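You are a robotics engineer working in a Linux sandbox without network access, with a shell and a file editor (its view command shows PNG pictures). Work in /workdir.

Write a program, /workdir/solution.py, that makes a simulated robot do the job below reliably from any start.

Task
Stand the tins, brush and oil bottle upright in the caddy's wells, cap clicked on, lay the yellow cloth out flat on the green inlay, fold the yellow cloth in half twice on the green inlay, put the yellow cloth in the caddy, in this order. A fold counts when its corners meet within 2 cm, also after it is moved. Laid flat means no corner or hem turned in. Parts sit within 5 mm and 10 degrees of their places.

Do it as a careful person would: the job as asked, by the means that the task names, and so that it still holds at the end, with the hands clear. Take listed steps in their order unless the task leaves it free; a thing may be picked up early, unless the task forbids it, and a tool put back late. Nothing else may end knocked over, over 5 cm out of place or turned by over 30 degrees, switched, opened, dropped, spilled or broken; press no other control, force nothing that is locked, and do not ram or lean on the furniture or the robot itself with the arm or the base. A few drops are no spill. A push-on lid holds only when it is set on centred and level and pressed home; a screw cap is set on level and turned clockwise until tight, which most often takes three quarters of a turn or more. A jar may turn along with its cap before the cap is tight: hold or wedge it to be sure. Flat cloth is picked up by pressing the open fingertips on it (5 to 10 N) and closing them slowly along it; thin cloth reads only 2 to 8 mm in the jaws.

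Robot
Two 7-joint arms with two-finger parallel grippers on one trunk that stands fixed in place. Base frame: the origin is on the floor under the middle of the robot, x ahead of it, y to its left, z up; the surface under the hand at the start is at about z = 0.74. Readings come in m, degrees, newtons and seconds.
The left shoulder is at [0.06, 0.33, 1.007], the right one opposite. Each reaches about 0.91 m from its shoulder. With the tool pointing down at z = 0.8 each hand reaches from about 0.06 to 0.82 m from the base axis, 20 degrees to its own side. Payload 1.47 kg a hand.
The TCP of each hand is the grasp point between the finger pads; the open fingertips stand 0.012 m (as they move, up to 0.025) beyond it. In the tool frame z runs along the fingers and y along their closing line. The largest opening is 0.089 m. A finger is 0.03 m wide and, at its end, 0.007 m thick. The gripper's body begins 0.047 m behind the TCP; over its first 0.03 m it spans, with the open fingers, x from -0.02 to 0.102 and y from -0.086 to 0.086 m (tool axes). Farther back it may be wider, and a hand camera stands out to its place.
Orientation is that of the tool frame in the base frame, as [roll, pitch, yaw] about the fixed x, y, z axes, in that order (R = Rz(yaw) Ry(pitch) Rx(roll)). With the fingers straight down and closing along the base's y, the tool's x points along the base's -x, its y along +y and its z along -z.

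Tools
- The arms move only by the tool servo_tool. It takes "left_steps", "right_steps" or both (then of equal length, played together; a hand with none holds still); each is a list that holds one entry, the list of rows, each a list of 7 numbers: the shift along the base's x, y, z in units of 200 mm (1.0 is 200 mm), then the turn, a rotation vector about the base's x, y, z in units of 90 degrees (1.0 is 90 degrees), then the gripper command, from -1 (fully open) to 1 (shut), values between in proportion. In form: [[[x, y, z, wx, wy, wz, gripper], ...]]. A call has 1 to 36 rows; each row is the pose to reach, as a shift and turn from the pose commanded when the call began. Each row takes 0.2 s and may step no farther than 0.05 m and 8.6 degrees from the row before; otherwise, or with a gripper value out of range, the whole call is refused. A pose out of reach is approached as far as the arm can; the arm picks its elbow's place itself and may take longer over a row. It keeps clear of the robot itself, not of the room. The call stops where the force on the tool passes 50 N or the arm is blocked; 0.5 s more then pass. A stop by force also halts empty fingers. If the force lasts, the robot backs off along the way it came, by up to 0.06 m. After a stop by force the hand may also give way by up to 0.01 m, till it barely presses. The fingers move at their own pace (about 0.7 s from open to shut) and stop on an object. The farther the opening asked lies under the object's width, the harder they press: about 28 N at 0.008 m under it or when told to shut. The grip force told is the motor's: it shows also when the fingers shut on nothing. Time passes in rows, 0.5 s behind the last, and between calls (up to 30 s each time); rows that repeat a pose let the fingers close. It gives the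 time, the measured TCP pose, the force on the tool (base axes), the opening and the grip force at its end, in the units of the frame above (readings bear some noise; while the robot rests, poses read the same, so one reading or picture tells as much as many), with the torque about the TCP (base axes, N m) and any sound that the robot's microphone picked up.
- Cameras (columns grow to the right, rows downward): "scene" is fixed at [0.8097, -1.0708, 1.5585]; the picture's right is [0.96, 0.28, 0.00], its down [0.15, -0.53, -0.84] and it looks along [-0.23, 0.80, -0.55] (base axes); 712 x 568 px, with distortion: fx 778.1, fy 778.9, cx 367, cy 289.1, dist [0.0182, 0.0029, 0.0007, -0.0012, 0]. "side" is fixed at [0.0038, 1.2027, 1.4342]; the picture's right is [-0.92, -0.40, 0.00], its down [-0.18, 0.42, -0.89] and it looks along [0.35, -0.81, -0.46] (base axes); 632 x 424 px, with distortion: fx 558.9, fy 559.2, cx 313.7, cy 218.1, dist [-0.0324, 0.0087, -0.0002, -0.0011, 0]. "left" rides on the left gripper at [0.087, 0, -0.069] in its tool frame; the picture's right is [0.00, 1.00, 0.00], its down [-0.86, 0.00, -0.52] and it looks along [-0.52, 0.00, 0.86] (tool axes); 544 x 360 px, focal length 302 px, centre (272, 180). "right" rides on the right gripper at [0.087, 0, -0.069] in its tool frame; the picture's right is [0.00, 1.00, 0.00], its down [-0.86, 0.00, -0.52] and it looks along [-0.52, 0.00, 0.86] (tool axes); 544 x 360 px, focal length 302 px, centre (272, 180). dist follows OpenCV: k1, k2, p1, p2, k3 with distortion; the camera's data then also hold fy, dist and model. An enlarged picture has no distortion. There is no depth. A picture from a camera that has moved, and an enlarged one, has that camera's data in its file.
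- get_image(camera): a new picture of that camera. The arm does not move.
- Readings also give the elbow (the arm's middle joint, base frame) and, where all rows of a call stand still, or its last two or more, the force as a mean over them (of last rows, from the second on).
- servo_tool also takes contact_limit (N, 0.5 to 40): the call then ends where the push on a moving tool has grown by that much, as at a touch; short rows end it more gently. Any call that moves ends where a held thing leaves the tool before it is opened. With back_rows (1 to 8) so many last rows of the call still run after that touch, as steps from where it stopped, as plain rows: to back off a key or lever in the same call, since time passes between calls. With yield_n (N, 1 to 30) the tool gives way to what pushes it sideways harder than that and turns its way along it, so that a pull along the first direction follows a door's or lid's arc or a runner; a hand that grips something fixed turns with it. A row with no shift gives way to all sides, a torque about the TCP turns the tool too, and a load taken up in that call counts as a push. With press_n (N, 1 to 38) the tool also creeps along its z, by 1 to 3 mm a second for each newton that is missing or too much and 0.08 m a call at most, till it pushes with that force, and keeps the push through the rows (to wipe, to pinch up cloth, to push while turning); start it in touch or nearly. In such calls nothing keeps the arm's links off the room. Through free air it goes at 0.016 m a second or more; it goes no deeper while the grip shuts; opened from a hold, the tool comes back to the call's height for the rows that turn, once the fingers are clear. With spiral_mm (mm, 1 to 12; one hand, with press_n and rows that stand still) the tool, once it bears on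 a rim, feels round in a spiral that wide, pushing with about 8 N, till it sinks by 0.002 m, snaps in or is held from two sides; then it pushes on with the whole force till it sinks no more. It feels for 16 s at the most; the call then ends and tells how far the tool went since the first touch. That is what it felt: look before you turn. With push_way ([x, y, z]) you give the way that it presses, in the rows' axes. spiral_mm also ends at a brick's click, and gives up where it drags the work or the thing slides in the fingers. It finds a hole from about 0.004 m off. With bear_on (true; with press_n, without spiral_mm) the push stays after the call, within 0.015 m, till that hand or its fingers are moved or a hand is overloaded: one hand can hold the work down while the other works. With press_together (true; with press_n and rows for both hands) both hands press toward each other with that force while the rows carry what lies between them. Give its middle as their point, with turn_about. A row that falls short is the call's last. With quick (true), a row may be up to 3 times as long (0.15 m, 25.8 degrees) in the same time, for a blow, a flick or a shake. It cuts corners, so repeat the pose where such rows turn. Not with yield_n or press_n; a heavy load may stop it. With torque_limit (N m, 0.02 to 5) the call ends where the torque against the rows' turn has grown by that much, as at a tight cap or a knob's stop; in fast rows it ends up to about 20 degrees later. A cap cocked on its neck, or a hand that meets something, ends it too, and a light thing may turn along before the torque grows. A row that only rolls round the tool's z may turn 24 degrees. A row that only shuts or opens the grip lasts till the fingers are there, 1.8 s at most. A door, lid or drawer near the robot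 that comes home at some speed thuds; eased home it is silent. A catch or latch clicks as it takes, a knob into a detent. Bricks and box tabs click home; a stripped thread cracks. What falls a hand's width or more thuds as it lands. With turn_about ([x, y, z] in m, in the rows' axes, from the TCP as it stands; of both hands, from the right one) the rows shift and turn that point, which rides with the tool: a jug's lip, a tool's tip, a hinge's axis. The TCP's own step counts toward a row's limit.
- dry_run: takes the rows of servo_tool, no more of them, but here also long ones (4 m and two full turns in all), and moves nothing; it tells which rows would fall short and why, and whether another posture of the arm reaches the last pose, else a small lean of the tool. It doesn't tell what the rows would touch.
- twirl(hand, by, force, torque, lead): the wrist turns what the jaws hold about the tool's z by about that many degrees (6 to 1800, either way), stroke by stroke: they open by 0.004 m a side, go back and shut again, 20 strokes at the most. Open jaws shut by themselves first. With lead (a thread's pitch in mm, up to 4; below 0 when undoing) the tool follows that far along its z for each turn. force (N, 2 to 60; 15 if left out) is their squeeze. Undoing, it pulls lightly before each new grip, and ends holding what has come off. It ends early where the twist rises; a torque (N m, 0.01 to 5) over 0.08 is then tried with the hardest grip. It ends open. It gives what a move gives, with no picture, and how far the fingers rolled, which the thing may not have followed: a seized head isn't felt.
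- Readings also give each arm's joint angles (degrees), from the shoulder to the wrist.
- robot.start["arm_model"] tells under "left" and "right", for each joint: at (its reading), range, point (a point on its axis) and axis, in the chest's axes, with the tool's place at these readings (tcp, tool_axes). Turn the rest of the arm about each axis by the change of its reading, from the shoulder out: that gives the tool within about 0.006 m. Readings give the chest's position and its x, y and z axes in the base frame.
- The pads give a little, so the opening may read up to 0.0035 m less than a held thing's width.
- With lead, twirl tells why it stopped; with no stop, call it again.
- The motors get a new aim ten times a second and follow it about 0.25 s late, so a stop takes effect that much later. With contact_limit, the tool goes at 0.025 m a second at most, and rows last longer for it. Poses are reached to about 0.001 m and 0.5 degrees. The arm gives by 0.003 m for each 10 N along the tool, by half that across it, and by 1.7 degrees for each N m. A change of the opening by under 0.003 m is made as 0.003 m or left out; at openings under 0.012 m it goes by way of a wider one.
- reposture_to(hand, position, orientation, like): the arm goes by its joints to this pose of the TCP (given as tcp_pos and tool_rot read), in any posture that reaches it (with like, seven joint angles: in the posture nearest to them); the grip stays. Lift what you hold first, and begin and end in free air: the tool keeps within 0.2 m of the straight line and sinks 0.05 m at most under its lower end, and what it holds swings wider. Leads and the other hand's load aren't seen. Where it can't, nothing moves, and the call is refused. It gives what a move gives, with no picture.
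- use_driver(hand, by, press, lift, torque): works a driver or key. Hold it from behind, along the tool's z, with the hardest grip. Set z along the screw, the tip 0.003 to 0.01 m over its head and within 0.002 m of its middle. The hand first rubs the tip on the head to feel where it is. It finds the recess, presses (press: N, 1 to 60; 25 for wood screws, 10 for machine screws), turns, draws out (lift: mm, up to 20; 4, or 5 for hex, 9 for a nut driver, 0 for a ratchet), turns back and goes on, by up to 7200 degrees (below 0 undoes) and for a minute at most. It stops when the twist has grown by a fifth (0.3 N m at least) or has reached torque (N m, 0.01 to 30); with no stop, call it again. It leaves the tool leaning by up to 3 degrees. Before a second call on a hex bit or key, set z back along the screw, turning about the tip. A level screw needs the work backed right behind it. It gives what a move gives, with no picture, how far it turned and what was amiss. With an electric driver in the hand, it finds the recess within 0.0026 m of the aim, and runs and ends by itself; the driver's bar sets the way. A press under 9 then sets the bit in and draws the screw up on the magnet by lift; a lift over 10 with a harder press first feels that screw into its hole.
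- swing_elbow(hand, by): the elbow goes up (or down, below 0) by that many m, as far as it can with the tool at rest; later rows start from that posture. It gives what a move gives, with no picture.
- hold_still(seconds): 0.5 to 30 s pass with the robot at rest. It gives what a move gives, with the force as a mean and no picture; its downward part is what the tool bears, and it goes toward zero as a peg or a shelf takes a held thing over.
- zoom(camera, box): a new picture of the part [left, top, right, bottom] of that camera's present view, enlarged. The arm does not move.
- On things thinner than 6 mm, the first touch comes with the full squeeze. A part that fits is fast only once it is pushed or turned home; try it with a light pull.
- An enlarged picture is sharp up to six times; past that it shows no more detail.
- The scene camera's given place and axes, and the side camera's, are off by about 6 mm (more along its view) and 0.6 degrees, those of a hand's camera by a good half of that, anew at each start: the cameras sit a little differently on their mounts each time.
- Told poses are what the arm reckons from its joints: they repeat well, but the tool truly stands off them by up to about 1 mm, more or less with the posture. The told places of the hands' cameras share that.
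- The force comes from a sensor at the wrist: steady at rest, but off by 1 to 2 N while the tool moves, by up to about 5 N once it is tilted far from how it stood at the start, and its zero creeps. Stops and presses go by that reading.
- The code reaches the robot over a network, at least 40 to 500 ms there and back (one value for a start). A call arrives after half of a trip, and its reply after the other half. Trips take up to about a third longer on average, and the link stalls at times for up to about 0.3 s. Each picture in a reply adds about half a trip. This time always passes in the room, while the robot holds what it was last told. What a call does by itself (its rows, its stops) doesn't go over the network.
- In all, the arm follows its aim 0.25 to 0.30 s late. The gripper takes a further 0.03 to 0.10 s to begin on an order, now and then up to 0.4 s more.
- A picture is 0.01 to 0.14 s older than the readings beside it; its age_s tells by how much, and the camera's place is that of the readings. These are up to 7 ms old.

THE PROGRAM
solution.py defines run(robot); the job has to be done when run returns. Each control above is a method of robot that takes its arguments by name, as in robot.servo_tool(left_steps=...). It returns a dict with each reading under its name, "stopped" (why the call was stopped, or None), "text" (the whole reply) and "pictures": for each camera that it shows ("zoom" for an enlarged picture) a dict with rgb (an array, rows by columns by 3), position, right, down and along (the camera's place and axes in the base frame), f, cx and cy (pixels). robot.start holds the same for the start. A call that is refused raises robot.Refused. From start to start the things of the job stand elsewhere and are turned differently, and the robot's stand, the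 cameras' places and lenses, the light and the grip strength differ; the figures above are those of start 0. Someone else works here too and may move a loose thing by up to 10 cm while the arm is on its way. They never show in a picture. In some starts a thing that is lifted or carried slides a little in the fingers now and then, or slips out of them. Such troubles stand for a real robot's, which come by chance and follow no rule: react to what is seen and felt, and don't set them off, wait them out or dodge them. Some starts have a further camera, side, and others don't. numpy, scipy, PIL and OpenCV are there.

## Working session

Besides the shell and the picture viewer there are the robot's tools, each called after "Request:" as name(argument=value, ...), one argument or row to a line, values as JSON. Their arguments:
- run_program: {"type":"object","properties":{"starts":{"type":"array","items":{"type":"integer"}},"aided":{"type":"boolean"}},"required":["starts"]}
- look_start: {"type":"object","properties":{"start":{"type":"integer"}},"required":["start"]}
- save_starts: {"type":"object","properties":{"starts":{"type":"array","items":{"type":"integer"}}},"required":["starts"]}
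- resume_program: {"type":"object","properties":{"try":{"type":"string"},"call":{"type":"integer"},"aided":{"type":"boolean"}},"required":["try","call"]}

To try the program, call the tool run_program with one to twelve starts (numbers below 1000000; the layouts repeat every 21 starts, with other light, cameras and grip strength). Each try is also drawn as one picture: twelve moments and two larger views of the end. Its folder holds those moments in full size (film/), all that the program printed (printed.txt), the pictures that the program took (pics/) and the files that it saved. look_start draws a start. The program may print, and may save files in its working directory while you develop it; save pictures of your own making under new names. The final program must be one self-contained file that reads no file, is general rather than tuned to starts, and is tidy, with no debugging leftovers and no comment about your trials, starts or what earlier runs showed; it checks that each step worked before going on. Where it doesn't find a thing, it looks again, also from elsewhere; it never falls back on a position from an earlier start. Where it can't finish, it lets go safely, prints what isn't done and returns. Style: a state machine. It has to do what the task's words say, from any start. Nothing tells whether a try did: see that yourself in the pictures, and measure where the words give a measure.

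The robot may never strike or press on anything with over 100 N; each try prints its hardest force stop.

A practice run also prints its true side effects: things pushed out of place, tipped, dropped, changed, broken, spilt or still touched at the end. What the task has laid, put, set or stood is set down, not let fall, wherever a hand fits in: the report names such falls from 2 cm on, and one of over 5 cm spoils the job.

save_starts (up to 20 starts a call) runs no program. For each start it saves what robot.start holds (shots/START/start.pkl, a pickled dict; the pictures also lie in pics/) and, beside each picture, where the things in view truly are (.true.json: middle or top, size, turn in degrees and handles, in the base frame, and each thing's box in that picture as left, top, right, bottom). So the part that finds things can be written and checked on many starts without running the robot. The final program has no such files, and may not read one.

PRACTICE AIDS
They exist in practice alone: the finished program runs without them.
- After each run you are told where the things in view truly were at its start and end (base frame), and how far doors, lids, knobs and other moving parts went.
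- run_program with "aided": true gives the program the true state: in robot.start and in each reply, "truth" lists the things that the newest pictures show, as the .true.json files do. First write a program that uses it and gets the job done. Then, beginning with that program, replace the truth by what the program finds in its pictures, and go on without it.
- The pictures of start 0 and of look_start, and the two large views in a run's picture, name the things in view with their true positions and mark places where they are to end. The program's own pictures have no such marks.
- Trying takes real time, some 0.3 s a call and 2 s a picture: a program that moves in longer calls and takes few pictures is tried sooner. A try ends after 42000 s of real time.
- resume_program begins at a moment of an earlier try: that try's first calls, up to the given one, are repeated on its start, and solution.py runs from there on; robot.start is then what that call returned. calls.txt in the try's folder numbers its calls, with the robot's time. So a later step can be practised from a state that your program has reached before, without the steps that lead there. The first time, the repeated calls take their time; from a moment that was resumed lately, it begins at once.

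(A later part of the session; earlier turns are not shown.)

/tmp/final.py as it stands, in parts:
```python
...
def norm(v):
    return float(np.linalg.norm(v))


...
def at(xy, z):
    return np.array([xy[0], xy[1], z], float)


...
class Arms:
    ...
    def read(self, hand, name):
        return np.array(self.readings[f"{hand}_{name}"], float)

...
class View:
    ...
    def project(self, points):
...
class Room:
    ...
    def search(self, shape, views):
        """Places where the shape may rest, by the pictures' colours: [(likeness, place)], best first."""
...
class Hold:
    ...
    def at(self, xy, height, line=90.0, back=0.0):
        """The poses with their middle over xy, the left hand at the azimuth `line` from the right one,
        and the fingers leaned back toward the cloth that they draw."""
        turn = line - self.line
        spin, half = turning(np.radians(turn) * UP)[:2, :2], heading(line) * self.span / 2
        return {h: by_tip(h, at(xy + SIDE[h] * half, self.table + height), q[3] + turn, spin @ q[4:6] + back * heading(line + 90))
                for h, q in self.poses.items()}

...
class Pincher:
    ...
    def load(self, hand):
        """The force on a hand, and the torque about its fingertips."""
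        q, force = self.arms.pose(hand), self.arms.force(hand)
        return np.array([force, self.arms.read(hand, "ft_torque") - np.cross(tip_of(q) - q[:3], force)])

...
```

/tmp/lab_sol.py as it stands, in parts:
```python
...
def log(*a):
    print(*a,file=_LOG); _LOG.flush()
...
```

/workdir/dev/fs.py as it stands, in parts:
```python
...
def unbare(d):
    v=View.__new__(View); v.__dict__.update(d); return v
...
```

```bash
cd /workdir && cut -c1-260 runs/122_start99/log.txt | head -120; tail -30 runs/122_start99/printed.txt | cut -c1-300
```

```text
===== get_ready None 0
#1 servo_tool t=4.6 real2  n20 L[0.3889, 0.2928, 1.0521][-60, 0, 0] F[-0.4, 0.3, -0.2] w0.0889 g0.0 n20 R[0.4654, -0.2849, 1.1015][120, 0, 20] F[-0.2, -0.2, 0.3] w0.0889 g0.1
#2 servo_tool t=7.3 real1  n10 L[0.3604, 0.3805, 1.0793][0, 0, 0] F[-0.1, 0.2, -0.1] w0.0889 g0.1 n10 R[0.4997, -0.3079, 1.116][90, 0, 31] F[0.4, 0.6, 0.1] w0.0889 g0.1
   posture left [ -2.4 -34.1  -5.1 129.   -2.8  84.9  -6.4] [-0.061   0.33    1.2789] -0.02
   posture right [ 71.  -22.7 -70.  103.6  10.2  83.3 -88.9] [ 0.075  -0.4379  1.284 ] -0.101
#3 servo_tool t=10.1 real2  n10 R[0.5231, -0.2974, 1.1155][45, 22, 22] F[0.0, 0.3, 0.2] w0.0889 g0.0
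   posture right [ 44.7 -27.3 -40.9 122.    3.1  55.2 -43. ] [ 0.0139 -0.4238  1.286 ] -0.099
#4 get_image t=None real0 {'camera': 'right'}
#5 servo_tool t=13.8 real2  n14 R[0.6789, -0.2449, 0.9285][110, 0, 0] F[0.4, 0.1, 0.4] w0.0889 g0.1
#6 get_image t=None real1 {'camera': 'right'}
#7 servo_tool t=18.1 real2  n18 R[0.6609, -0.2856, 0.9312][16, 26, 0] F[0.3, -0.2, 0.2] w0.0889 g0.1
#8 servo_tool t=19.4 real1  n3 R[0.6576, -0.2921, 0.9325][0, 31, 0] F[0.3, 0.0, 0.2] w0.0889 g0.0
#9 get_image t=None real1 {'camera': 'right'}
#10 servo_tool t=23.8 real2  n18 R[0.6758, -0.3348, 0.9292][-94, 4, 0] F[0.1, 0.0, 0.2] w0.0889 g0.0
#11 servo_tool t=25.0 real1  n3 R[0.6785, -0.3416, 0.927][-110, 0, 0] F[-0.2, 0.0, -0.2] w0.0889 g0.0
#12 get_image t=None real1 {'camera': 'right'}
   caddy [ 0.698259   -0.22012158  0.76817958] -0.059608206559242094 0.9075235109717869 [-0.00139484 -0.00201378  0.00127908  0.00374142  0.00177559  0.00106078]
===== next_part None 12
===== search_part polish tin 12
#13 servo_tool t=29.7 real3  n18 R[0.5783, -0.3132, 1.05][-10, 14, 14] F[-0.1, 0.2, -0.2] w0.0889 g0.1
#14 servo_tool t=32.4 real2  n10 R[0.5226, -0.2977, 1.1186][45, 22, 22] F[0.1, 0.2, 0.0] w0.0889 g0.1
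   posture right [ 116.4   28.5 -136.5  117.7   49.7   75.3  -76.3] [ 0.0452 -0.2189  1.2831] 0.106
   UNWIND right [ 116.4   28.5 -136.5  117.7   49.7   75.3  -76.3]
#15 reposture_to t=36.0 real3 {'hand': 'right', 'position': [0.5226, -0.2977, 1.1186], 'orientation': [-179.7, -31.2, 44.8], 'like': [0.0, -15.0, 0.0, 115.0, 0.0, 75.3, -76.3]}
   UNWOUND right [ 14.6 -20.2 -17.4 120.8  19.6  58.6 -55. ]
#16 get_image t=None real0 {'camera': 'right'}
   caddy check [0.6 0.4 0. ] 0.02 0.95
#17 servo_tool t=38.8 real2  n10 R[0.4313, -0.2001, 1.1178][0, 31, 0] F[0.0, -0.3, 0.0] w0.0889 g0.1
   posture right [ -0.6 -41.7  19.1 137.6   4.6  52.   15.5] [-0.0979 -0.3111  1.259 ] 0.078
   UNWIND right [ -0.6 -41.7  19.1 137.6   4.6  52.   15.5]
#18 reposture_to t=40.1 real1 {'hand': 'right', 'position': [0.4313, -0.2001, 1.1178], 'orientation': [-180.0, -31.5, 0.0], 'like': [0.0, -15.0, 0.0, 115.0, 0.0, 52.0, 15.5]}
   UNWOUND right [ 23.1 -38.7   1.7 137.3 -14.3  53.3  30.3]
#19 get_image t=None real0 {'camera': 'right'}
   survey 1 polish tin [(np.float64(0.81), [0.492, -0.149, 0.764])]
   survey 1 wax tin [(np.float64(0.85), [0.476, -0.255, 0.765])]
   survey 1 brush [(np.float64(0.82), [0.615, -0.023, 0.75])]
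   survey 1 oil bottle [(np.float64(0.73), [0.539, -0.286, 0.784])]
   survey 1 bottle cap [(np.float64(0.55), [0.489, -0.364, 0.751])]
===== locate_part polish tin 19
#20 servo_tool t=43.8 real2  n8 R[0.4582, -0.1293, 0.8906][-30, 27, -16] F[-0.1, -0.2, 0.2] w0.0889 g0.1
#21 get_image t=None real1 {'camera': 'right'}
#22 zoom t=None real0 {'camera': 'right', 'box': [206, 135, 343, 226]}
   locate polish tin [ 0.4926 -0.1486  0.7642] [-0.  0.  1.] 1.0 0.95
      vs truth [ 0.6 -0.6  2.2] truth [0.492, -0.148, 0.762] 144.0 0
===== take_part polish tin 22
#23 dry_run t=None real0 every row is in reach
   route polish tin take [0.493, -0.149, 0.792, 0.0, 0.0, -0.0, 0.069] put [0.609, -0.318, 0.797, -0.0, 0.0, -0.0, 0.059] way z [0.836, 0.836, 0.836, 0.836] [0. 0. 1.]
#24 servo_tool t=47.8 real2  n13 R[0.4922, -0.1491, 0.8196][0, 0, 0] F[0.0, -0.1, 0.3] w0.0707 g0.0
#25 get_image t=None real0 {'camera': 'right'}
#26 zoom t=None real0 {'camera': 'right', 'box': [121, 107, 427, 310]}
   hover [ 0.  -0.1  0. ] 0.0 0.86
#27 servo_tool t=50.1 real1 {'contact_limit': 5} n7 R[0.4931, -0.1493, 0.7921][0, 0, 0] F[0.0, -0.4, 0.3] w0.0707 g0.1
#28 servo_tool t=51.2 real1  n2 R[0.4924, -0.1485, 0.7921][0, 0, 0] F[0.6, 0.0, 0.1] w0.0473 g22.1
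===== carry_part polish tin 28
#29 servo_tool t=54.8 real3  n15 R[0.6095, -0.3168, 0.8355][0, 0, 0] F[0.0, 0.2, -0.7] w0.0473 g22.6
#30 get_image t=None real0 {'camera': 'right'}
#31 zoom t=None real0 {'camera': 'right', 'box': [90, 114, 462, 360]}
   held [ 0.5 -0.  -0.6] 0.1 0.88
      vs truth [-0.2 -1.2  1.6] truth [0.61, -0.316, 0.806] 144.0 1
      vs truth [ 0.2 -1.1  2.2] truth [0.61, -0.316, 0.806] 144.0 1
===== put_part polish tin 31
#32 servo_tool t=56.0 real1  n1 R[0.6085, -0.3176, 0.8352][0, 0, 0] F[0.3, -0.3, -0.5] w0.0473 g22.5
#33 servo_tool t=58.6 real3 {'contact_limit': 4} n10 R[0.6089, -0.3177, 0.797][0, 0, 0] F[0.4, 0.1, 1.0] w0.0473 g22.5
   put short -0.1
#34 servo_tool t=59.9 real1  n2 R[0.6091, -0.3175, 0.7958][0, 0, 0] F[0.2, -0.2, 0.2] w0.0595 g0.0
#35 servo_tool t=61.5 real1  n5 R[0.6086, -0.3178, 0.8739][0, 0, 0] F[0.6, 0.1, -0.1] w0.0595 g0.1
===== check_part polish tin 35
#36 servo_tool t=62.7 real1  n2 R[0.6551, -0.3173, 0.9028][0, -4, 0] F[0.2, -0.7, 0.4] w0.0889 g0.0
#37 get_image t=None real0 {'camera': 'right'}
#38 zoom t=None real0 {'camera': 'right', 'box': [176, 121, 368, 248]}
   CHECK [0.7 0.5 0. ] [0.007 0.003 1.   ] 0.808695652173913
      vs truth [-0.1 -1.   2.2] truth [0.61, -0.316, 0.767] 144.0 0
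   caddy check [ 0.7 -0.6 -0. ] -0.06 0.83
===== next_part polish tin 38
===== locate_part wax tin 38
#39 servo_tool t=66.5 real2  n14 R[0.4569, -0.2217, 0.89][-60, 16, -27] F[0.0, -0.1, -0.2] w0.0889 g0.1
#40 get_image t=None real0 {'camera': 'right'}
#41 zoom t=None real0 {'camera': 'right', 'box': [206, 136, 345, 228]}
   locate wax tin [ 0.4761 -0.2563  0.7647] [-0. -0.  1.] 0.82 0.99
      vs truth [ 0.1 -0.3  2.7] truth [0.476, -0.256, 0.762] 124.0 0
===== take_part wax tin 41
#42 dry_run t=None real0 every row is in reach
   route wax tin take [0.476, -0.256, 0.793, -0.0, 0.0, 0.0, 0.061] put [0.678, -0.318, 0.798, -0.0, 0.0, -0.0, 0.051] way z [0.837, 0.837, 0.837, 0.837] [0. 0. 1.]
#43 servo_tool t=71.3 real3  n17 R[0.4768, -0.2562, 0.8235][0, 0, 0] F[0.4, 0.1, 0.2] w0.0601 g0.1
#44 get_image t=None real0 {'camera': 'right'}
#45 zoom t=None real0 {'camera': 'right', 'box': [141, 120, 408, 297]}
   hover [0.2 0.  0. ] 0.0 0.85
#46 servo_tool t=73.9 real1 {'contact_limit': 5} n8 R[0.4766, -0.2562, 0.7927][0, 0, 0] F[0.1, 0.2, 0.8] w0.0595 g0.0
#47 servo_tool t=75.5 real1  n2 R[0.4765, -0.2563, 0.793][0, 0, 0] F[0.2, -0.3, 0.6] w0.0385 g27.0
===== carry_part wax tin 47
#48 servo_tool t=79.5 real3  n17 R[0.6774, -0.3173, 0.8369][0, 0, 0] F[0.2, -0.2, -0.1] w0.0385 g27.4
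#49 get_image t=None real3 {'camera': 'right'}
#50 zoom t=None real0 {'camera': 'right', 'box': [107, 136, 445, 360]}
   held [ 0.4 -0.   0.1] 0.5 0.91
      vs truth [-0.1 -0.7  2.6] truth [0.677, -0.317, 0.806] 125.0 0
      vs truth [ 0.3 -0.6  2.5] truth [0.677, -0.317, 0.806] 125.0 0
===== put_part wax tin 50
#51 servo_tool t=80.7 real1  n1 R[0.6787, -0.3178, 0.8376][0, 0, 1] F[-0.3, -0.2, -0.3] w0.0385 g27.2
#52 servo_tool t=84.1 real3 {'contact_limit': 4} n11 R[0.6784, -0.3182, 0.7983][0, 0, 1] F[0.2, 0.4, 0.6] w0.0385 g27.4 | stopped in row 11 (right hand): the force on the tool changed by as much as was asked; the commanded pose now lies on the row's line, as f
   put short 0.3
#53 servo_tool t=85.3 real1  n2 R[0.6784, -0.3182, 0.7982][0, 0, 1] F[0.1, 0.2, 0.2] w0.0504 g0.0
#54 servo_tool t=87.0 real1  n5 R[0.6784, -0.3178, 0.8746][0, 0, 1] F[0.0, -0.5, -0.4] w0.0504 g0.0
===== check_part wax tin 54
#55 servo_tool t=90.6 real2  n15 R[0.6777, -0.3634, 0.9036][-90, 0, 4] F[0.0, -0.3, 0.0] w0.0863 g0.1
#56 get_image t=None real1 {'camera': 'right'}
#57 zoom t=None real0 {'camera': 'right', 'box': [187, 128, 358, 241]}
   CHECK [0.6 0.2 0. ] [0.002 0.001 1.   ] 0.86
      vs truth [ 0.7 -0.4  2.7] truth [0.678, -0.317, 0.767] 125.0 0
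   caddy check [ 0.6 -0.8 -0. ] 0.01 0.82
===== next_part wax tin 57
===== locate_part brush 57
#58 servo_tool t=95.2 real2  n18 R[0.5767, -0.0244, 0.8768][0, 31, 0] F[0.5, -0.4, -0.2] w0.0863 g0.1
#59 get_image t=None real0 {'camera': 'right'}
#60 zoom t=None real0 {'camera': 'right', 'box': [153, 103, 397, 265]}
   locate brush [ 0.6142 -0.0255  0.7505] [ 0.97 -0.22  0.03] 0.95 0.98
      vs truth [ 0.2 -1.5  2.5] truth [0.614, -0.024, 0.748] -13.0 88
===== take_part brush 60
#61 dry_run t=None real2 every row is in reach
   route brush take [0.604, -0.023, 0.77, -12.913, 1.599, -0.367, 0.036] put [0.643, -0.196, 0.775, 120.0, -0.82, 1.421, 0.026] way z [0.816, 0.816] [-0.5   0.87  0.03]
#62 servo_tool t=102.6 real2  n10 R[0.6042, -0.0236, 0.8013][-13, 1, 0] F[0.3, -0.1, 0.1] w0.0359 g0.2
Setback: the right hand did not arrive (stopped in row 15 (right hand): the held thing left the tool; the commanded pose is now the measured one)
Setback: the brush or a thing near it is not where it was seen
Setback: the brush or a thing near it is not where it was seen
Setback: the brush or a thing near it is not where it was seen
Setback: the brush or a thing near it is not where it was seen
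Setback: the brush or a thing near it is not where it was seen
Setback: the brush or a thing near it is not where it was seen
Setback: the brush was not found
Setback: the brush or a thing near it is not where it was seen
Setback: the brush or a thing near it is not where it was seen
Setback: the brush or a thing near it is not where it was seen
Setback: the brush or a thing near it is not where it was seen
Setback: the brush or a thing near it is not where it was seen
Setback: the brush or a thing near it is not where it was seen
Setback: the brush or a thing near it is not where it was seen
Not done: the brush is not in its place; the oil bottle is not in its place; the bottle cap is not in its place; the cloth is not folded and in the caddy.
rounds 0 358
```

```bash
cd /workdir && cut -c1-300 runs/122_start99/log.txt | sed -n 120,215p
```

```text
#62 servo_tool t=102.6 real2  n10 R[0.6042, -0.0236, 0.8013][-13, 1, 0] F[0.3, -0.1, 0.1] w0.0359 g0.2
#63 get_image t=None real0 {'camera': 'right'}
#64 zoom t=None real0 {'camera': 'right', 'box': [104, 66, 448, 293]}
   hover [-0.   0.9  0. ] 0.1 0.92
#65 servo_tool t=105.1 real1 {'contact_limit': 5} n8 R[0.605, -0.0214, 0.7697][-13, 2, -1] F[0.5, 0.2, 0.5] w0.0359 g0.0
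#66 servo_tool t=106.1 real1  n2 R[0.6043, -0.0236, 0.77][-13, 1, 0] F[0.6, 0.1, 0.5] w0.0135 g17.9
===== carry_part brush 66
#67 servo_tool t=109.8 real3  n24 R[0.6235, -0.1091, 0.8155][53, 0, 1] F[0.4, 0.2, -0.3] w0.006 g0.0 | stopped in row 15 (right hand): the held thing left the tool; the commanded pose is now the measured one
TROUBLE the right hand did not arrive (stopped in row 15 (right hand): the held thing left the tool; the commanded pose is now the measured one)
#68 servo_tool t=111.0 real1  n2 R[0.6235, -0.109, 0.8155][54, 0, 1] F[0.3, 0.3, -0.2] w0.0179 g0.0 | heard: thud, thud
#69 servo_tool t=112.6 real1  n4 R[0.6233, -0.1094, 0.8777][54, 0, 1] F[0.0, -0.2, 0.2] w0.0179 g0.2 | heard: thud, thud
===== search_part brush 69
#70 servo_tool t=115.1 real1  n9 R[0.5225, -0.2969, 1.1181][45, 22, 22] F[0.1, -0.3, -0.1] w0.0889 g0.1
   posture right [-12.3 -19.2   5.1 120.2  29.5  61.8 -62. ] [ 0.0151 -0.3152  1.3008] 0.01
#71 get_image t=None real0 {'camera': 'right'}
   caddy check [1.  0.1 0. ] 0.03 0.95
#72 servo_tool t=118.0 real1  n10 R[0.432, -0.2008, 1.118][0, 31, 0] F[0.1, -0.3, -0.2] w0.0889 g0.1
   posture right [-21.7 -48.2  32.6 136.1  23.6  56.5   0.2] [-0.1048 -0.2341  1.235 ] 0.153
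   UNWIND right [-21.7 -48.2  32.6 136.1  23.6  56.5   0.2]
#73 reposture_to t=119.4 real1 {'hand': 'right', 'position': [0.432, -0.2008, 1.118], 'orientation': [180.0, -30.9, 0.1], 'like': [0.0, -15.0, 0.0, 115.0, 0.0, 56.5, 0.2]}
   UNWOUND right [  7.4 -39.6  13.1 137.   -1.9  52.5  20.4]
#74 get_image t=None real0 {'camera': 'right'}
   survey 1 brush []
   survey 1 oil bottle [(np.float64(0.71), [0.539, -0.287, 0.784])]
   survey 1 bottle cap [(np.float64(0.49), [0.491, -0.365, 0.751])]
#75 servo_tool t=122.7 real2  n10 R[0.3924, -0.303, 1.1189][-45, 22, -22] F[0.0, 0.1, 0.1] w0.0889 g0.0
   posture right [-12.1 -46.3  23.  135.8  -8.4  68.6  54. ] [-0.11   -0.272   1.2439] 0.116
   UNWIND right [-12.1 -46.3  23.  135.8  -8.4  68.6  54. ]
#76 reposture_to t=124.1 real1 {'hand': 'right', 'position': [0.3924, -0.303, 1.1189], 'orientation': [179.8, -31.1, -45.1], 'like': [0.0, -15.0, 0.0, 115.0, 0.0, 68.6, 54.0]}
   UNWOUND right [ 16.5 -41.1   4.7 134.8 -26.   74.3  70.1]
#77 get_image t=None real0 {'camera': 'right'}
   survey 2 brush []
   survey 2 bottle cap [(np.float64(0.46), [0.488, -0.365, 0.753])]
#78 servo_tool t=128.7 real2  n18 R[0.467, -0.0188, 1.1186][30, 27, 16] F[0.0, -0.1, -0.4] w0.0889 g0.1
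   posture right [ 40.9 -16.   -1.7 120.7  -7.4  44.7  12.8] [ 0.0381 -0.3511  1.303 ] -0.002
#79 get_image t=None real1 {'camera': 'right'}
   survey 3 brush [(np.float64(0.33), [0.588, 0.369, 0.75])]
   survey 3 bottle cap [(np.float64(0.47), [0.488, -0.366, 0.753])]
#80 servo_tool t=131.5 real1  n9 R[0.6819, -0.3002, 1.1181][0, 31, 0] F[0.3, -0.4, 0.0] w0.0889 g0.0
   posture right [ 22.4   5.6 -20.2  98.1   0.6  45.6   2.6] [ 0.138  -0.317   1.2939] 0.009
#81 get_image t=None real0 {'camera': 'right'}
   survey 4 brush [(np.float64(0.33), [0.588, 0.369, 0.75])]
   survey 4 bottle cap [(np.float64(0.61), [0.491, -0.365, 0.751])]
#82 servo_tool t=134.3 real2  n9 R[0.6637, -0.013, 1.1192][20, 29, 11] F[0.3, -0.4, -0.2] w0.0889 g0.1
   posture right [ 39.2  18.2 -12.6  81.4  -0.5  50.    8.8] [ 0.176  -0.2502  1.2691] 0.012
#83 get_image t=None real0 {'camera': 'right'}
   survey 5 brush []
===== locate_part brush 83
#84 servo_tool t=137.9 real2  n14 R[0.5376, 0.3201, 0.8658][45, 32, 33] F[0.1, 0.5, 0.4] w0.0889 g0.3
#85 get_image t=None real1 {'camera': 'right'}
TROUBLE the brush or a thing near it is not where it was seen
===== search_part brush 85
#86 servo_tool t=142.7 real3  n20 R[0.5222, -0.2979, 1.118][45, 22, 22] F[0.4, -0.3, -0.4] w0.0889 g0.2
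   posture right [  0.  -19.3  -5.3 120.7  25.5  60.1 -59.8] [ 0.012  -0.3349  1.3009] -0.01
#87 get_image t=None real0 {'camera': 'right'}
   caddy check [ 0.8 -0.4  0. ] -0.01 0.93
#88 servo_tool t=145.5 real1  n10 R[0.4317, -0.2004, 1.1172][0, 31, 0] F[-0.1, 0.0, 0.1] w0.0889 g0.0
   posture right [-11.9 -44.4  27.  136.8  14.   53.8   8.2] [-0.103  -0.2711  1.2491] 0.117
   UNWIND right [-11.9 -44.4  27.  136.8  14.   53.8   8.2]
#89 reposture_to t=147.0 real1 {'hand': 'right', 'position': [0.4317, -0.2004, 1.1172], 'orientation': [179.6, -31.0, -0.1], 'like': [0.0, -15.0, 0.0, 115.0, 0.0, 53.8, 8.2]}
   UNWOUND right [ 23.1 -38.3   1.9 136.9 -14.6  53.8  30.9]
#90 get_image t=None real0 {'camera': 'right'}
   survey 1 brush []
   survey 1 oil bottle [(np.float64(0.72), [0.539, -0.288, 0.784])]
   survey 1 bottle cap [(np.float64(0.56), [0.49, -0.365, 0.751])]
#91 servo_tool t=150.4 real2  n10 R[0.392, -0.3031, 1.1181][-45, 22, -22] F[0.3, -0.1, -0.2] w0.0889 g0.2
   posture right [  4.7 -42.7  12.3 135.6 -19.1  71.1  63.8] [-0.101  -0.3323  1.257 ] 0.055
   UNWIND right [  4.7 -42.7  12.3 135.6 -19.1  71.1  63.8]
#92 reposture_to t=151.4 real1 {'hand': 'right', 'position': [0.392, -0.3031, 1.1181], 'orientation': [-179.9, -30.9, -45.0], 'like': [0.0, -15.0, 0.0, 115.0, 0.0, 71.1, 63.8]}
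   UNWOUND right [ 16.4 -41.3   4.7 135.1 -25.6  73.9  69.8]
#93 get_image t=None real0 {'camera': 'right'}
   survey 2 brush []
#94 servo_tool t=155.8 real2  n18 R[0.4665, -0.0195, 1.1192][30, 27, 16] F[0.1, -0.2, -0.3] w0.0889 g0.1
   posture right [ 40.8 -16.1  -1.7 120.5  -7.2  45.1  12.5] [ 0.0379 -0.3511  1.303 ] -0.002
#95 get_image t=None real1 {'camera': 'right'}
   survey 3 brush [(np.float64(0.18), [0.582, 0.373, 0.75])]
#96 servo_tool t=158.4 real1  n9 R[0.682, -0.3, 1.1181][0, 31, 0] F[0.4, 0.3, 0.2] w0.0889 g0.0
   posture right [ 22.3   5.5 -20.1  98.2   0.7  45.4   2.6] [ 0.1379 -0.3171  1.2942] 0.009
#97 get_image t=None real0 {'camera': 'right'}
   survey 4 brush [(np.float64(0.18), [0.582, 0.373, 0.75])]
#98 servo_tool t=161.2 real1  n9 R[0.6635, -0.0125, 1.1184][20, 29, 11] F[0.2, -0.5, 0.1] w0.0889 g0.0
   posture right [ 39.3  18.1 -12.7  81.6  -0.6  49.7   8.7] [ 0.175  -0.2502  1.2701] 0.012
#99 get_image t=None real0 {'camera': 'right'}
   survey 5 brush []
===== locate_part brush 99
#100 servo_tool t=164.8 real2  n14 R[0.4981, 0.3242, 0.8689][30, 53, 30] F[0.0, 0.3, 0.2] w0.0889 g0.2
#101 get_image t=None real1 {'camera': 'right'}
TROUBLE the brush or a thing near it is not where it was seen
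===== search_part brush 101
#102 servo_tool t=169.6 real2  n20 R[0.5222, -0.2974, 1.1186][45, 22, 22] F[0.3, 0.1, -0.1] w0.0889 g0.0
   posture right [ 68.8 -42.9 -54.7 120.9 -21.2  58.8 -24.4] [ 0.036 -0.511  1.242] -0.186
#103 get_image t=None real0 {'camera': 'right'}
   caddy check [-0.9 -0.2 -0. ] -0.05 0.94
#104 servo_tool t=172.3 real1  n10 R[0.4314, -0.1994, 1.1178][0, 31, 0] F[0.1, 0.1, 0.1] w0.0889 g0.1
   posture right [ 44.  -39.3 -13.  135.6 -28.7  58.7  41.9] [-0.037  -0.44    1.2659] -0.052
#105 get_image t=None real0 {'camera': 'right'}
```

View /workdir/runs/122_start99/film.png

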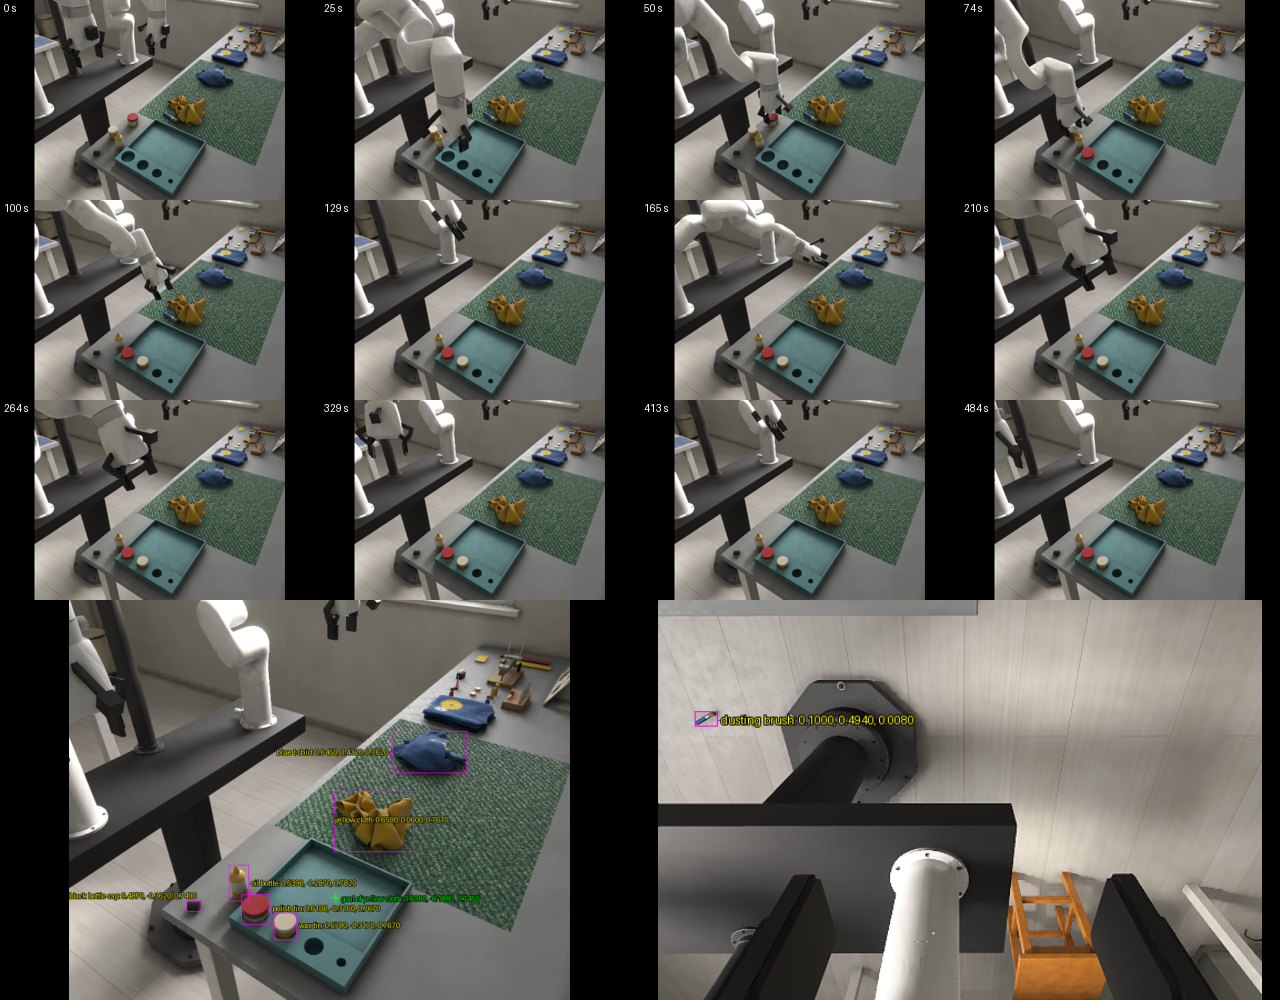

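```bash
cd /workdir && cat dev/fs.py && cat dev/lab20.py && cat dev/mk.sh && cat dev/final.sh && ls dev/*.py | wc -l && grep -n "def logsheet" -A40 dev/debug.py | head -120
```

```text
"dataset of twice folded states with truth"
import sys,glob,pickle,re,os
import importlib.util
spec=importlib.util.spec_from_file_location('S','/tmp/final.py'); S=importlib.util.module_from_spec(spec); spec.loader.exec_module(S)
globals().update({k:v for k,v in vars(S).items() if k[:2]!='__'})
def unbare(d):
    v=View.__new__(View); v.__dict__.update(d); return v
def items(first=100):
    for d in sorted(glob.glob('/workdir/runs/*'),key=lambda d:int(d.split('/')[-1].split('_')[0])):
        if int(d.split('/')[-1].split('_')[0])<first: continue
        for f in sorted(glob.glob(d+'/k*_tray.pkl')+glob.glob(d+'/k*_look.pkl')):
            if not os.path.exists(d+'/log.txt'): continue
            k=int(os.path.basename(f)[1:].split('_')[0]); m=re.search(r'SHEET k%d area ([\d.]+).*pairs (\[.*\])'%k,open(d+'/log.txt').read())
            if m and '\n' not in m.group(0) and max(eval(m.group(2)))<60 and float(m.group(1))<0.3: yield f
def get(f):
    (vs,o),t=pickle.load(open(f,'rb')); vs=[unbare(v) for v in vs]; c=np.array(t['own_corners'])
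    level=0.749 if 'tray' in f else 0.743
    return vs,c,level
if __name__=='__main__':
    tiles=[]
    for f in items(int(sys.argv[1])):
        if sys.argv[2] not in f: continue
        vs,c,level=get(f); e=np.linalg.norm(c[:,None]-c[None],axis=2).max()*1000
        m=c[:,:2].mean(0); P=Plan(m-0.04,m+0.04,0.0004); im=np.ascontiguousarray(P.lay(vs[0],level)[0][...,::-1])
        for p in c: cv2.circle(im,tuple(P.index(vs[0].on_level(vs[0].project(p),level))[::-1].astype(int)),2,(0,0,255),1)
        im=np.ascontiguousarray(im[::-1,::-1]); n=f.split('/')
        cv2.putText(im,f"{n[-2].replace('start','')}:{n[-1][1:3]} e{e:.0f} z{(c[:,2].max()-level+0.003)*1000:.0f}",(3,14),0,0.45,(255,255,255),1); tiles.append((e,im))
    tiles=[t for _,t in sorted(tiles,key=lambda t:-t[0])][:int(sys.argv[3])]; print(len(tiles))
    while len(tiles)%8: tiles.append(0*tiles[0])
    cv2.imwrite('/tmp/a.png',np.vstack([np.hstack(tiles[i:i+8]) for i in range(0,len(tiles),8)]))

Job.PATIENCE=4200
Job.MISFIT={1:0.016,2:0.018}
def _chk(self):
    F=self.folder; self.sheet,self.ledge=F.in_tray()
    n=self.tries[self.smooth_cloth]; fit=1
    if self.sheet is not None:
        fit=self.sheet.misfit(2,0.01); corner,along,inward=self.sheet.left_corner(F.top<0); V=F.eyes.look('right')
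        keep('corner',[bare(V),bare(F.eyes.zoom('right',V,at(corner+0.025*along+0.015*inward,0.749)+0.05*np.vstack([np.eye(3)[:2],-np.eye(3)[:2]])))],(corner,along,inward))
        log('   TRAYFIT',round(1000*fit,1),'ledge',round(1000*self.ledge,1))
        F.rise('right',self.sheet,corner,-inward)
    if fit<0.02 and self.ledge>0.009 and n<3: return self.smooth_cloth
    self.folds=0
    return self.look_at_cloth
Job.check_cloth=_chk
def run(robot):
    truth0(robot); J=Job(robot); J.run(); print('rounds',J.rounds,int(time.monotonic()-J.began))
#!/bin/bash
cd /workdir; cat src/*.py dev/debug.py "$@" > solution.py; python3 -c "import ast;ast.parse(open('solution.py').read())"
#!/bin/bash
cd /workdir; cat src/*.py | grep -v '#DBG' > /tmp/final.py; python3 -c "import ast;ast.parse(open('/tmp/final.py').read())"
114
49:def logsheet(F,S,views,tag='look'):
50-    keep(tag,[bare(v) for v in views],(F.inlay.near,F.inlay.right-0.33*(tag=='tray')))
51-    if S is None: return
52-    o=np.array([F.inlay.near,F.inlay.right]); t=TRUTH.get('yellow cloth'); s=''
53-    if t:
54-        c=np.array(t['own_corners']); d=np.linalg.norm(c[:,None]-c[None],axis=2)
55-        s=f" | open {t['lies_open']} c {((c-[*o,0.741])*1000).round().astype(int).tolist()} pairs {[round(1000*d[i,j]) for i,j in ((0,3),(1,2),(0,1),(2,3),(0,2),(1,3))]}"
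56-    log(f"   SHEET k{_K[0]-1} area {S.area/LONG/SHORT:.3f} L {[round(1000*S.length(a)) for a in (0.1,0.9)]} W {[round(1000*S.width(a)) for a in (0.1,0.9)]} short {[round(v*1000) for v in S.shortfalls()] if S.nearly_open else ''} over {(F.inlay.overhang(S.border)*1000).round().astype(int).tolist()}"+s)
57-def logcloth2(F,tag):
58-    if 'yellow cloth' not in TRUTH: return
59-    F.arms.call('get_image',camera='scene'); o=np.array([F.inlay.near,F.inlay.right,0.741])
60-    log('   ',tag,((np.array(TRUTH['yellow cloth']['own_corners'])-o)*1000).round().astype(int).tolist(),'tips',[((tip_of(F.arms.pose(h))-o)*1000).round().astype(int).tolist() for h in HANDS])
61-
62-def logrise(r,spot,level,view):
63-    t=TRUTH.get('yellow cloth'); s=''
64-    if t:
65-        c=np.array(t['own_corners']); c=c[np.linalg.norm(c[:,:2]-spot,axis=1)<0.05]; s=((c-at(spot,level))*1000).round().astype(int).tolist()
66-    log('   RISE',round(r*1000,1),'truth',s,'slant',round(np.degrees(np.arccos(-view.axes[2,2]))))
```

```bash
cd /workdir && for r in 110 111 112 113 114 115 116 117 118 119 120 121 122; do echo $r $(ls runs/${r}_*/k*.pkl 2>/dev/null | sed 's/.*k[0-9]*_//' | sort | uniq -c | tr '\n' ' '); done; df -h /workdir | tail -1; nproc; free -g | head -2
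```

```text
110
111
112
113
114
115
116
117
118
119
120 127 look.pkl 18 side.pkl 8 tray.pkl
121 4 look.pkl 7 low.pkl
122 6 corner.pkl 282 look.pkl 32 low.pkl 6 tray.pkl
/dev/vda        252G  5.6G   76G   7% /
2
               total        used        free      shared  buff/cache   available
Mem:               3           0           3           0           0           3
```

```bash
cd /workdir && cat > dev/f2tab.py <<'EOF'
import glob,re,sys,numpy as np
rows=[]
for d in sorted(glob.glob('runs/*'),key=lambda d:int(d.split('/')[-1].split('_')[0])):
    if int(d.split('/')[-1].split('_')[0])<int(sys.argv[1]): continue
    try: L=open(d+'/log.txt').read().split('\n')
    except: continue
    st=None;prev=None
    for l in L:
        if l.startswith('====='):
            s=l.split()[1]
            if s not in('look_at_cloth',): st=s
        m=re.search(r'SHEET k(\d+) area ([\d.]+) L (\[.*?\]) W (\[.*?\]).* c (\[\[.*\]\]) pairs (\[.*\])',l)
        if m and float(m.group(2))<0.31 and st in('fold_cloth_again','press_cloth','check_cloth'):
            c=np.array(eval(m.group(5))); e=max(eval(m.group(6)))
            rows.append((st,e,d[5:],m.group(1),m.group(2),m.group(3),m.group(4),np.ptp(c,axis=0).tolist()))
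for st in ('fold_cloth_again','press_cloth','check_cloth'):
    print(st)
    for r in sorted([r for r in rows if r[0]==st],key=lambda r:r[1]): print('  ',*r[1:])
EOF
python3 dev/f2tab.py 116
```

```text
fold_cloth_again
   9 120_start87 9 0.251 [152, 142] [212, 204] [8, 6, 4]
   10 120_start91 12 0.263 [151, 152] [211, 211] [6, 7, 7]
   10 122_start101 33 0.261 [150, 150] [211, 211] [10, 6, 4]
   12 120_start90 13 0.263 [151, 151] [213, 209] [11, 4, 8]
   12 122_start93 15 0.261 [149, 151] [211, 211] [10, 5, 7]
   13 120_start92 13 0.264 [152, 151] [211, 211] [11, 5, 7]
   13 122_start100 18 0.261 [150, 155] [209, 206] [11, 2, 9]
   14 122_start98 23 0.262 [145, 153] [223, 210] [9, 13, 6]
   15 122_start97 12 0.266 [153, 152] [211, 213] [12, 10, 6]
   15 122_start94 18 0.265 [149, 152] [222, 211] [9, 12, 2]
   15 122_start102 19 0.263 [152, 149] [214, 211] [10, 10, 11]
   15 122_start96 14 0.266 [153, 151] [220, 210] [11, 12, 5]
   15 122_start101 17 0.263 [152, 151] [213, 209] [13, 7, 7]
   15 122_start82 10 0.250 [143, 154] [210, 202] [13, 4, 6]
   16 120_start89 12 0.253 [153, 147] [207, 204] [14, 11, 4]
   17 122_start96 24 0.264 [151, 153] [211, 210] [10, 9, 14]
   26 122_start82 24 0.271 [156, 154] [222, 208] [19, 17, 4]
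   28 120_start84 10 0.259 [150, 151] [207, 209] [12, 11, 25]
   28 120_start85 11 0.278 [162, 155] [224, 208] [22, 17, 9]
   30 120_start83 13 0.257 [152, 154] [206, 203] [12, 23, 19]
   40 120_start81 10 0.283 [174, 157] [222, 200] [36, 27, 13]
   45 122_start88 15 0.268 [152, 163] [209, 207] [24, 37, 8]
press_cloth
   7 120_start87 10 0.251 [153, 142] [211, 204] [7, 5, 4]
   10 120_start91 13 0.263 [150, 152] [211, 211] [6, 7, 6]
   10 122_start101 34 0.262 [150, 150] [212, 211] [9, 5, 4]
   12 120_start90 14 0.263 [151, 150] [213, 210] [11, 4, 8]
   12 122_start93 16 0.261 [149, 151] [211, 211] [10, 4, 8]
   13 120_start92 14 0.264 [152, 151] [211, 210] [11, 5, 6]
   14 122_start100 19 0.261 [149, 155] [209, 206] [12, 3, 9]
   15 122_start102 20 0.264 [151, 150] [215, 211] [10, 12, 9]
   15 122_start101 18 0.263 [151, 151] [213, 209] [13, 7, 7]
   16 122_start97 13 0.266 [153, 152] [210, 213] [12, 10, 6]
   16 122_start96 25 0.264 [150, 153] [211, 210] [10, 7, 12]
   17 120_start89 13 0.253 [153, 146] [207, 204] [15, 10, 4]
   27 120_start84 11 0.258 [149, 151] [207, 210] [18, 17, 16]
   28 120_start83 14 0.257 [152, 154] [206, 203] [11, 22, 17]
   29 120_start85 12 0.280 [164, 155] [223, 210] [23, 18, 8]
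check_cloth
```

```bash
cd /workdir && sed -i "s/if s not in('look_at_cloth',): st=s/if s not in('look_at_cloth',): st='check_cloth' if s=='_chk' else s/" dev/f2tab.py && python3 dev/f2tab.py 90 | awk '/^press_cloth/{skip=1} /^check_cloth/{skip=0} !skip' | cut -c1-100
```

```text
fold_cloth_again
   7 108_start68 13 0.261 [150, 152] [209, 209] [7, 4, 3]
   8 108_start67 10 0.260 [150, 150] [210, 210] [7, 4, 3]
   9 105_start44 9 0.265 [154, 152] [212, 210] [9, 4, 4]
   9 120_start87 9 0.251 [152, 142] [212, 204] [8, 6, 4]
   10 120_start91 12 0.263 [151, 152] [211, 211] [6, 7, 7]
   10 122_start101 33 0.261 [150, 150] [211, 211] [10, 6, 4]
   11 090_start11 12 0.259 [149, 154] [211, 206] [7, 8, 5]
   11 090_start5 12 0.261 [150, 150] [212, 209] [7, 9, 6]
   12 090_start13 12 0.259 [153, 148] [211, 208] [9, 7, 8]
   12 090_start6 13 0.263 [152, 152] [211, 211] [9, 7, 7]
   12 108_start48 16 0.260 [150, 151] [210, 209] [12, 3, 8]
   12 120_start90 13 0.263 [151, 151] [213, 209] [11, 4, 8]
   12 122_start93 15 0.261 [149, 151] [211, 211] [10, 5, 7]
   13 090_start2 14 0.261 [150, 151] [211, 208] [4, 7, 10]
   13 105_start46 9 0.261 [152, 151] [210, 208] [12, 6, 3]
   13 108_start64 13 0.261 [150, 151] [210, 211] [12, 6, 1]
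   13 108_start62 12 0.261 [150, 151] [213, 209] [12, 7, 8]
   13 120_start92 13 0.264 [152, 151] [211, 211] [11, 5, 7]
   13 122_start100 18 0.261 [150, 155] [209, 206] [11, 2, 9]
   14 090_start9 9 0.260 [151, 150] [210, 209] [13, 5, 4]
   14 108_start58 12 0.262 [151, 151] [212, 210] [14, 5, 2]
   14 108_start56 11 0.259 [149, 150] [211, 209] [10, 10, 7]
   14 108_start46 13 0.259 [148, 151] [209, 210] [12, 11, 6]
   14 122_start98 23 0.262 [145, 153] [223, 210] [9, 13, 6]
   15 122_start97 12 0.266 [153, 152] [211, 213] [12, 10, 6]
   15 122_start94 18 0.265 [149, 152] [222, 211] [9, 12, 2]
   15 122_start102 19 0.263 [152, 149] [214, 211] [10, 10, 11]
   15 122_start96 14 0.266 [153, 151] [220, 210] [11, 12, 5]
   15 122_start101 17 0.263 [152, 151] [213, 209] [13, 7, 7]
   15 122_start82 10 0.250 [143, 154] [210, 202] [13, 4, 6]
   16 120_start89 12 0.253 [153, 147] [207, 204] [14, 11, 4]
   17 090_start18 11 0.263 [150, 151] [212, 210] [9, 7, 16]
   17 122_start96 24 0.264 [151, 153] [211, 210] [10, 9, 14]
   18 108_start60 11 0.256 [147, 153] [208, 207] [14, 3, 13]
   19 105_start48 15 0.262 [150, 151] [211, 211] [13, 12, 14]
   19 108_start63 11 0.265 [151, 153] [217, 208] [15, 12, 10]
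   23 108_start59 13 0.263 [151, 152] [209, 212] [10, 9, 20]
   25 108_start66 11 0.261 [147, 160] [216, 201] [20, 24, 1]
   26 122_start82 24 0.271 [156, 154] [222, 208] [19, 17, 4]
   28 120_start84 10 0.259 [150, 151] [207, 209] [12, 11, 25]
   28 120_start85 11 0.278 [162, 155] [224, 208] [22, 17, 9]
   30 090_start0 13 0.255 [153, 150] [210, 200] [29, 11, 13]
   30 120_start83 13 0.257 [152, 154] [206, 203] [12, 23, 19]
   40 120_start81 10 0.283 [174, 157] [222, 200] [36, 27, 13]
   45 122_start88 15 0.268 [152, 163] [209, 207] [24, 37, 8]
   132 105_start56 27 0.288 [210, 171] [204, 211] [64, 119, 15]
   145 105_start54 10 0.300 [235, 162] [228, 213] [74, 125, 20]
   269 090_start10 8 0.234 [209, 207] [138, 136] [4, 269, 0]
check_cloth
   7 108_start64 15 0.263 [211, 208] [152, 151] [6, 6, 3]
   8 120_start87 11 0.256 [207, 208] [154, 147] [5, 7, 4]
   8 122_start101 35 0.260 [207, 210] [151, 150] [5, 6, 4]
   8 122_start101 38 0.274 [209, 213] [159, 156] [5, 6, 4]
   9 090_start9 11 0.256 [208, 207] [148, 150] [5, 8, 4]
   10 090_start6 15 0.249 [204, 206] [149, 145] [6, 7, 7]
   10 122_start93 18 0.259 [208, 210] [149, 151] [4, 9, 7]
   10 122_start93 21 0.271 [209, 213] [155, 158] [4, 9, 7]
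   11 108_start58 14 0.261 [203, 208] [154, 151] [4, 11, 2]
   11 120_start90 15 0.261 [206, 211] [151, 151] [3, 9, 8]
   12 120_start92 15 0.259 [207, 209] [151, 150] [5, 9, 7]
   12 120_start91 14 0.261 [204, 208] [154, 151] [6, 6, 8]
   12 122_start101 19 0.260 [206, 211] [152, 150] [6, 9, 8]
   12 122_start101 22 0.274 [209, 212] [159, 157] [6, 9, 8]
   13 122_start97 14 0.262 [208, 209] [154, 150] [9, 10, 7]
   13 122_start97 17 0.274 [209, 213] [160, 156] [9, 10, 7]
   14 108_start67 15 0.256 [203, 211] [148, 154] [4, 7, 12]
   15 090_start13 14 0.242 [200, 207] [149, 141] [6, 14, 8]
   15 105_start46 11 0.253 [202, 209] [153, 148] [4, 15, 3]
   15 108_start48 21 0.253 [206, 208] [148, 150] [5, 3, 14]
   15 122_start96 26 0.261 [207, 210] [151, 152] [7, 8, 13]
   15 122_start96 29 0.274 [209, 213] [157, 159] [7, 8, 13]
   16 090_start11 14 0.252 [202, 207] [147, 153] [7, 16, 5]
   16 090_start2 16 0.251 [203, 205] [149, 150] [5, 13, 10]
   16 108_start63 13 0.256 [203, 212] [152, 148] [12, 10, 12]
   16 108_start67 12 0.259 [202, 213] [149, 154] [5, 15, 5]
   16 108_start67 13 0.259 [204, 211] [148, 155] [5, 15, 5]
   16 108_start67 14 0.258 [204, 210] [147, 155] [5, 15, 5]
   16 108_start68 17 0.252 [204, 208] [149, 150] [7, 6, 14]
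   16 122_start102 21 0.262 [206, 216] [150, 150] [12, 5, 12]
   16 122_start102 24 0.276 [210, 220] [158, 155] [12, 5, 12]
   17 090_start5 14 0.256 [204, 209] [148, 152] [7, 15, 8]
   17 105_start44 12 0.253 [202, 205] [154, 148] [5, 17, 5]
   17 108_start48 18 0.255 [204, 207] [147, 153] [3, 16, 8]
   17 108_start48 19 0.256 [206, 207] [147, 155] [3, 14, 10]
   17 108_start56 15 0.258 [206, 214] [151, 150] [13, 4, 13]
   18 120_start89 18 0.255 [205, 209] [150, 150] [10, 12, 10]
   19 108_start60 16 0.249 [203, 207] [148, 149] [5, 12, 15]
   19 108_start48 20 0.253 [206, 208] [148, 150] [4, 6, 18]
   19 108_start59 15 0.254 [207, 206] [150, 147] [8, 7, 17]
   20 108_start68 16 0.256 [203, 211] [147, 155] [9, 17, 7]
   20 108_start46 16 0.264 [207, 210] [151, 157] [13, 14, 7]
   21 090_start0 15 0.259 [204, 207] [161, 148] [11, 19, 16]
   21 108_start68 15 0.255 [202, 211] [148, 153] [10, 18, 6]
   21 108_start46 15 0.263 [206, 209] [151, 157] [13, 16, 6]
   22 090_start18 13 0.253 [203, 211] [149, 150] [6, 17, 15]
   22 108_start56 14 0.262 [209, 213] [150, 155] [14, 16, 8]
   22 120_start89 16 0.254 [202, 205] [158, 147] [6, 21, 2]
   22 120_start89 17 0.257 [204, 206] [158, 147] [7, 21, 2]
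   23 108_start60 15 0.252 [202, 206] [147, 153] [3, 19, 12]
   25 108_start60 13 0.251 [202, 207] [146, 152] [4, 23, 10]
   25 108_start60 14 0.252 [203, 206] [147, 153] [4, 23, 10]
   25 108_start56 13 0.261 [209, 211] [148, 155] [15, 22, 4]
   26 108_start46 17 0.260 [207, 210] [153, 151] [24, 4, 13]
   28 108_start46 18 0.260 [207, 209] [153, 149] [26, 2, 13]
   28 108_start62 14 0.260 [207, 217] [149, 151] [17, 23, 5]
   28 120_start84 12 0.259 [206, 206] [152, 152] [19, 18, 17]
   29 108_start62 15 0.263 [207, 219] [148, 154] [19, 23, 5]
   29 108_start62 17 0.257 [206, 216] [150, 146] [29, 3, 8]
   30 105_start48 17 0.254 [205, 208] [146, 153] [12, 28, 14]
   30 108_start62 16 0.258 [207, 216] [151, 146] [30, 6, 7]
   38 108_start66 15 0.240 [192, 226] [150, 131] [37, 4, 9]
   49 108_start66 14 0.264 [202, 222] [151, 156] [36, 33, 7]
   54 108_start66 13 0.265 [200, 226] [150, 160] [36, 41, 2]
```

```bash
cd /workdir && dev/final.sh && cat > dev/lowv.py <<'EOF'
exec(open('/workdir/dev/fs.py').read().split("if __name__")[0])
def lows():
    for f in sorted(glob.glob('/workdir/runs/12[1-9]_*/k*_low.pkl')):
        (vs,o),t=pickle.load(open(f,'rb'))
        if not vs: continue
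        vs=[unbare(v) for v in vs]; spot,outward=o; c=np.array(t['own_corners']); c=c[np.linalg.norm(c[:,:2]-spot,axis=1)<0.05]
        if len(c): yield f,vs,spot,outward,c
if __name__=='__main__':
    tiles=[]
    for f,vs,spot,outward,c in lows():
        v=vs[-1]; im=np.ascontiguousarray(v.rgb[...,::-1]); level=0.747 if len(c)==4 else 0.742
        for p in c: cv2.circle(im,tuple(v.project(p).astype(int)),4,(0,0,255),1)
        m=v.project(at(spot,level+0.005)); s=v.f/norm(v.position-at(spot,level))*0.045
        M=np.array([[s/125,0,m[0]-s],[0,s/125,m[1]-s*0.7]]); im=cv2.warpAffine(im,M,(250,175),flags=cv2.WARP_INVERSE_MAP|cv2.INTER_LINEAR)
        n=f.split('/'); z=(c[:,2].max()-level)*1000
        cv2.putText(im,f"{n[-2].replace('start','')}:{n[-1][1:3]} n{len(c)} z{z:.0f}",(3,14),0,0.45,(255,255,255),1); tiles.append((z+100*(len(c)==4),im))
    tiles=[t for _,t in sorted(tiles,key=lambda t:-t[0])]; print(len(tiles))
    while len(tiles)%6: tiles.append(0*tiles[0])
    cv2.imwrite('/tmp/a.png',np.vstack([np.hstack(tiles[i:i+6]) for i in range(0,len(tiles),6)]))
EOF
python3 dev/lowv.py
```

```text
Traceback (most recent call last):
  File "/workdir/dev/lowv.py", line 13, in <module>
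    m=v.project(at(spot,level+0.005)); s=v.f/norm(v.position-at(spot,level))*0.045
                                         ^^^
AttributeError: 'View' object has no attribute 'f'
```

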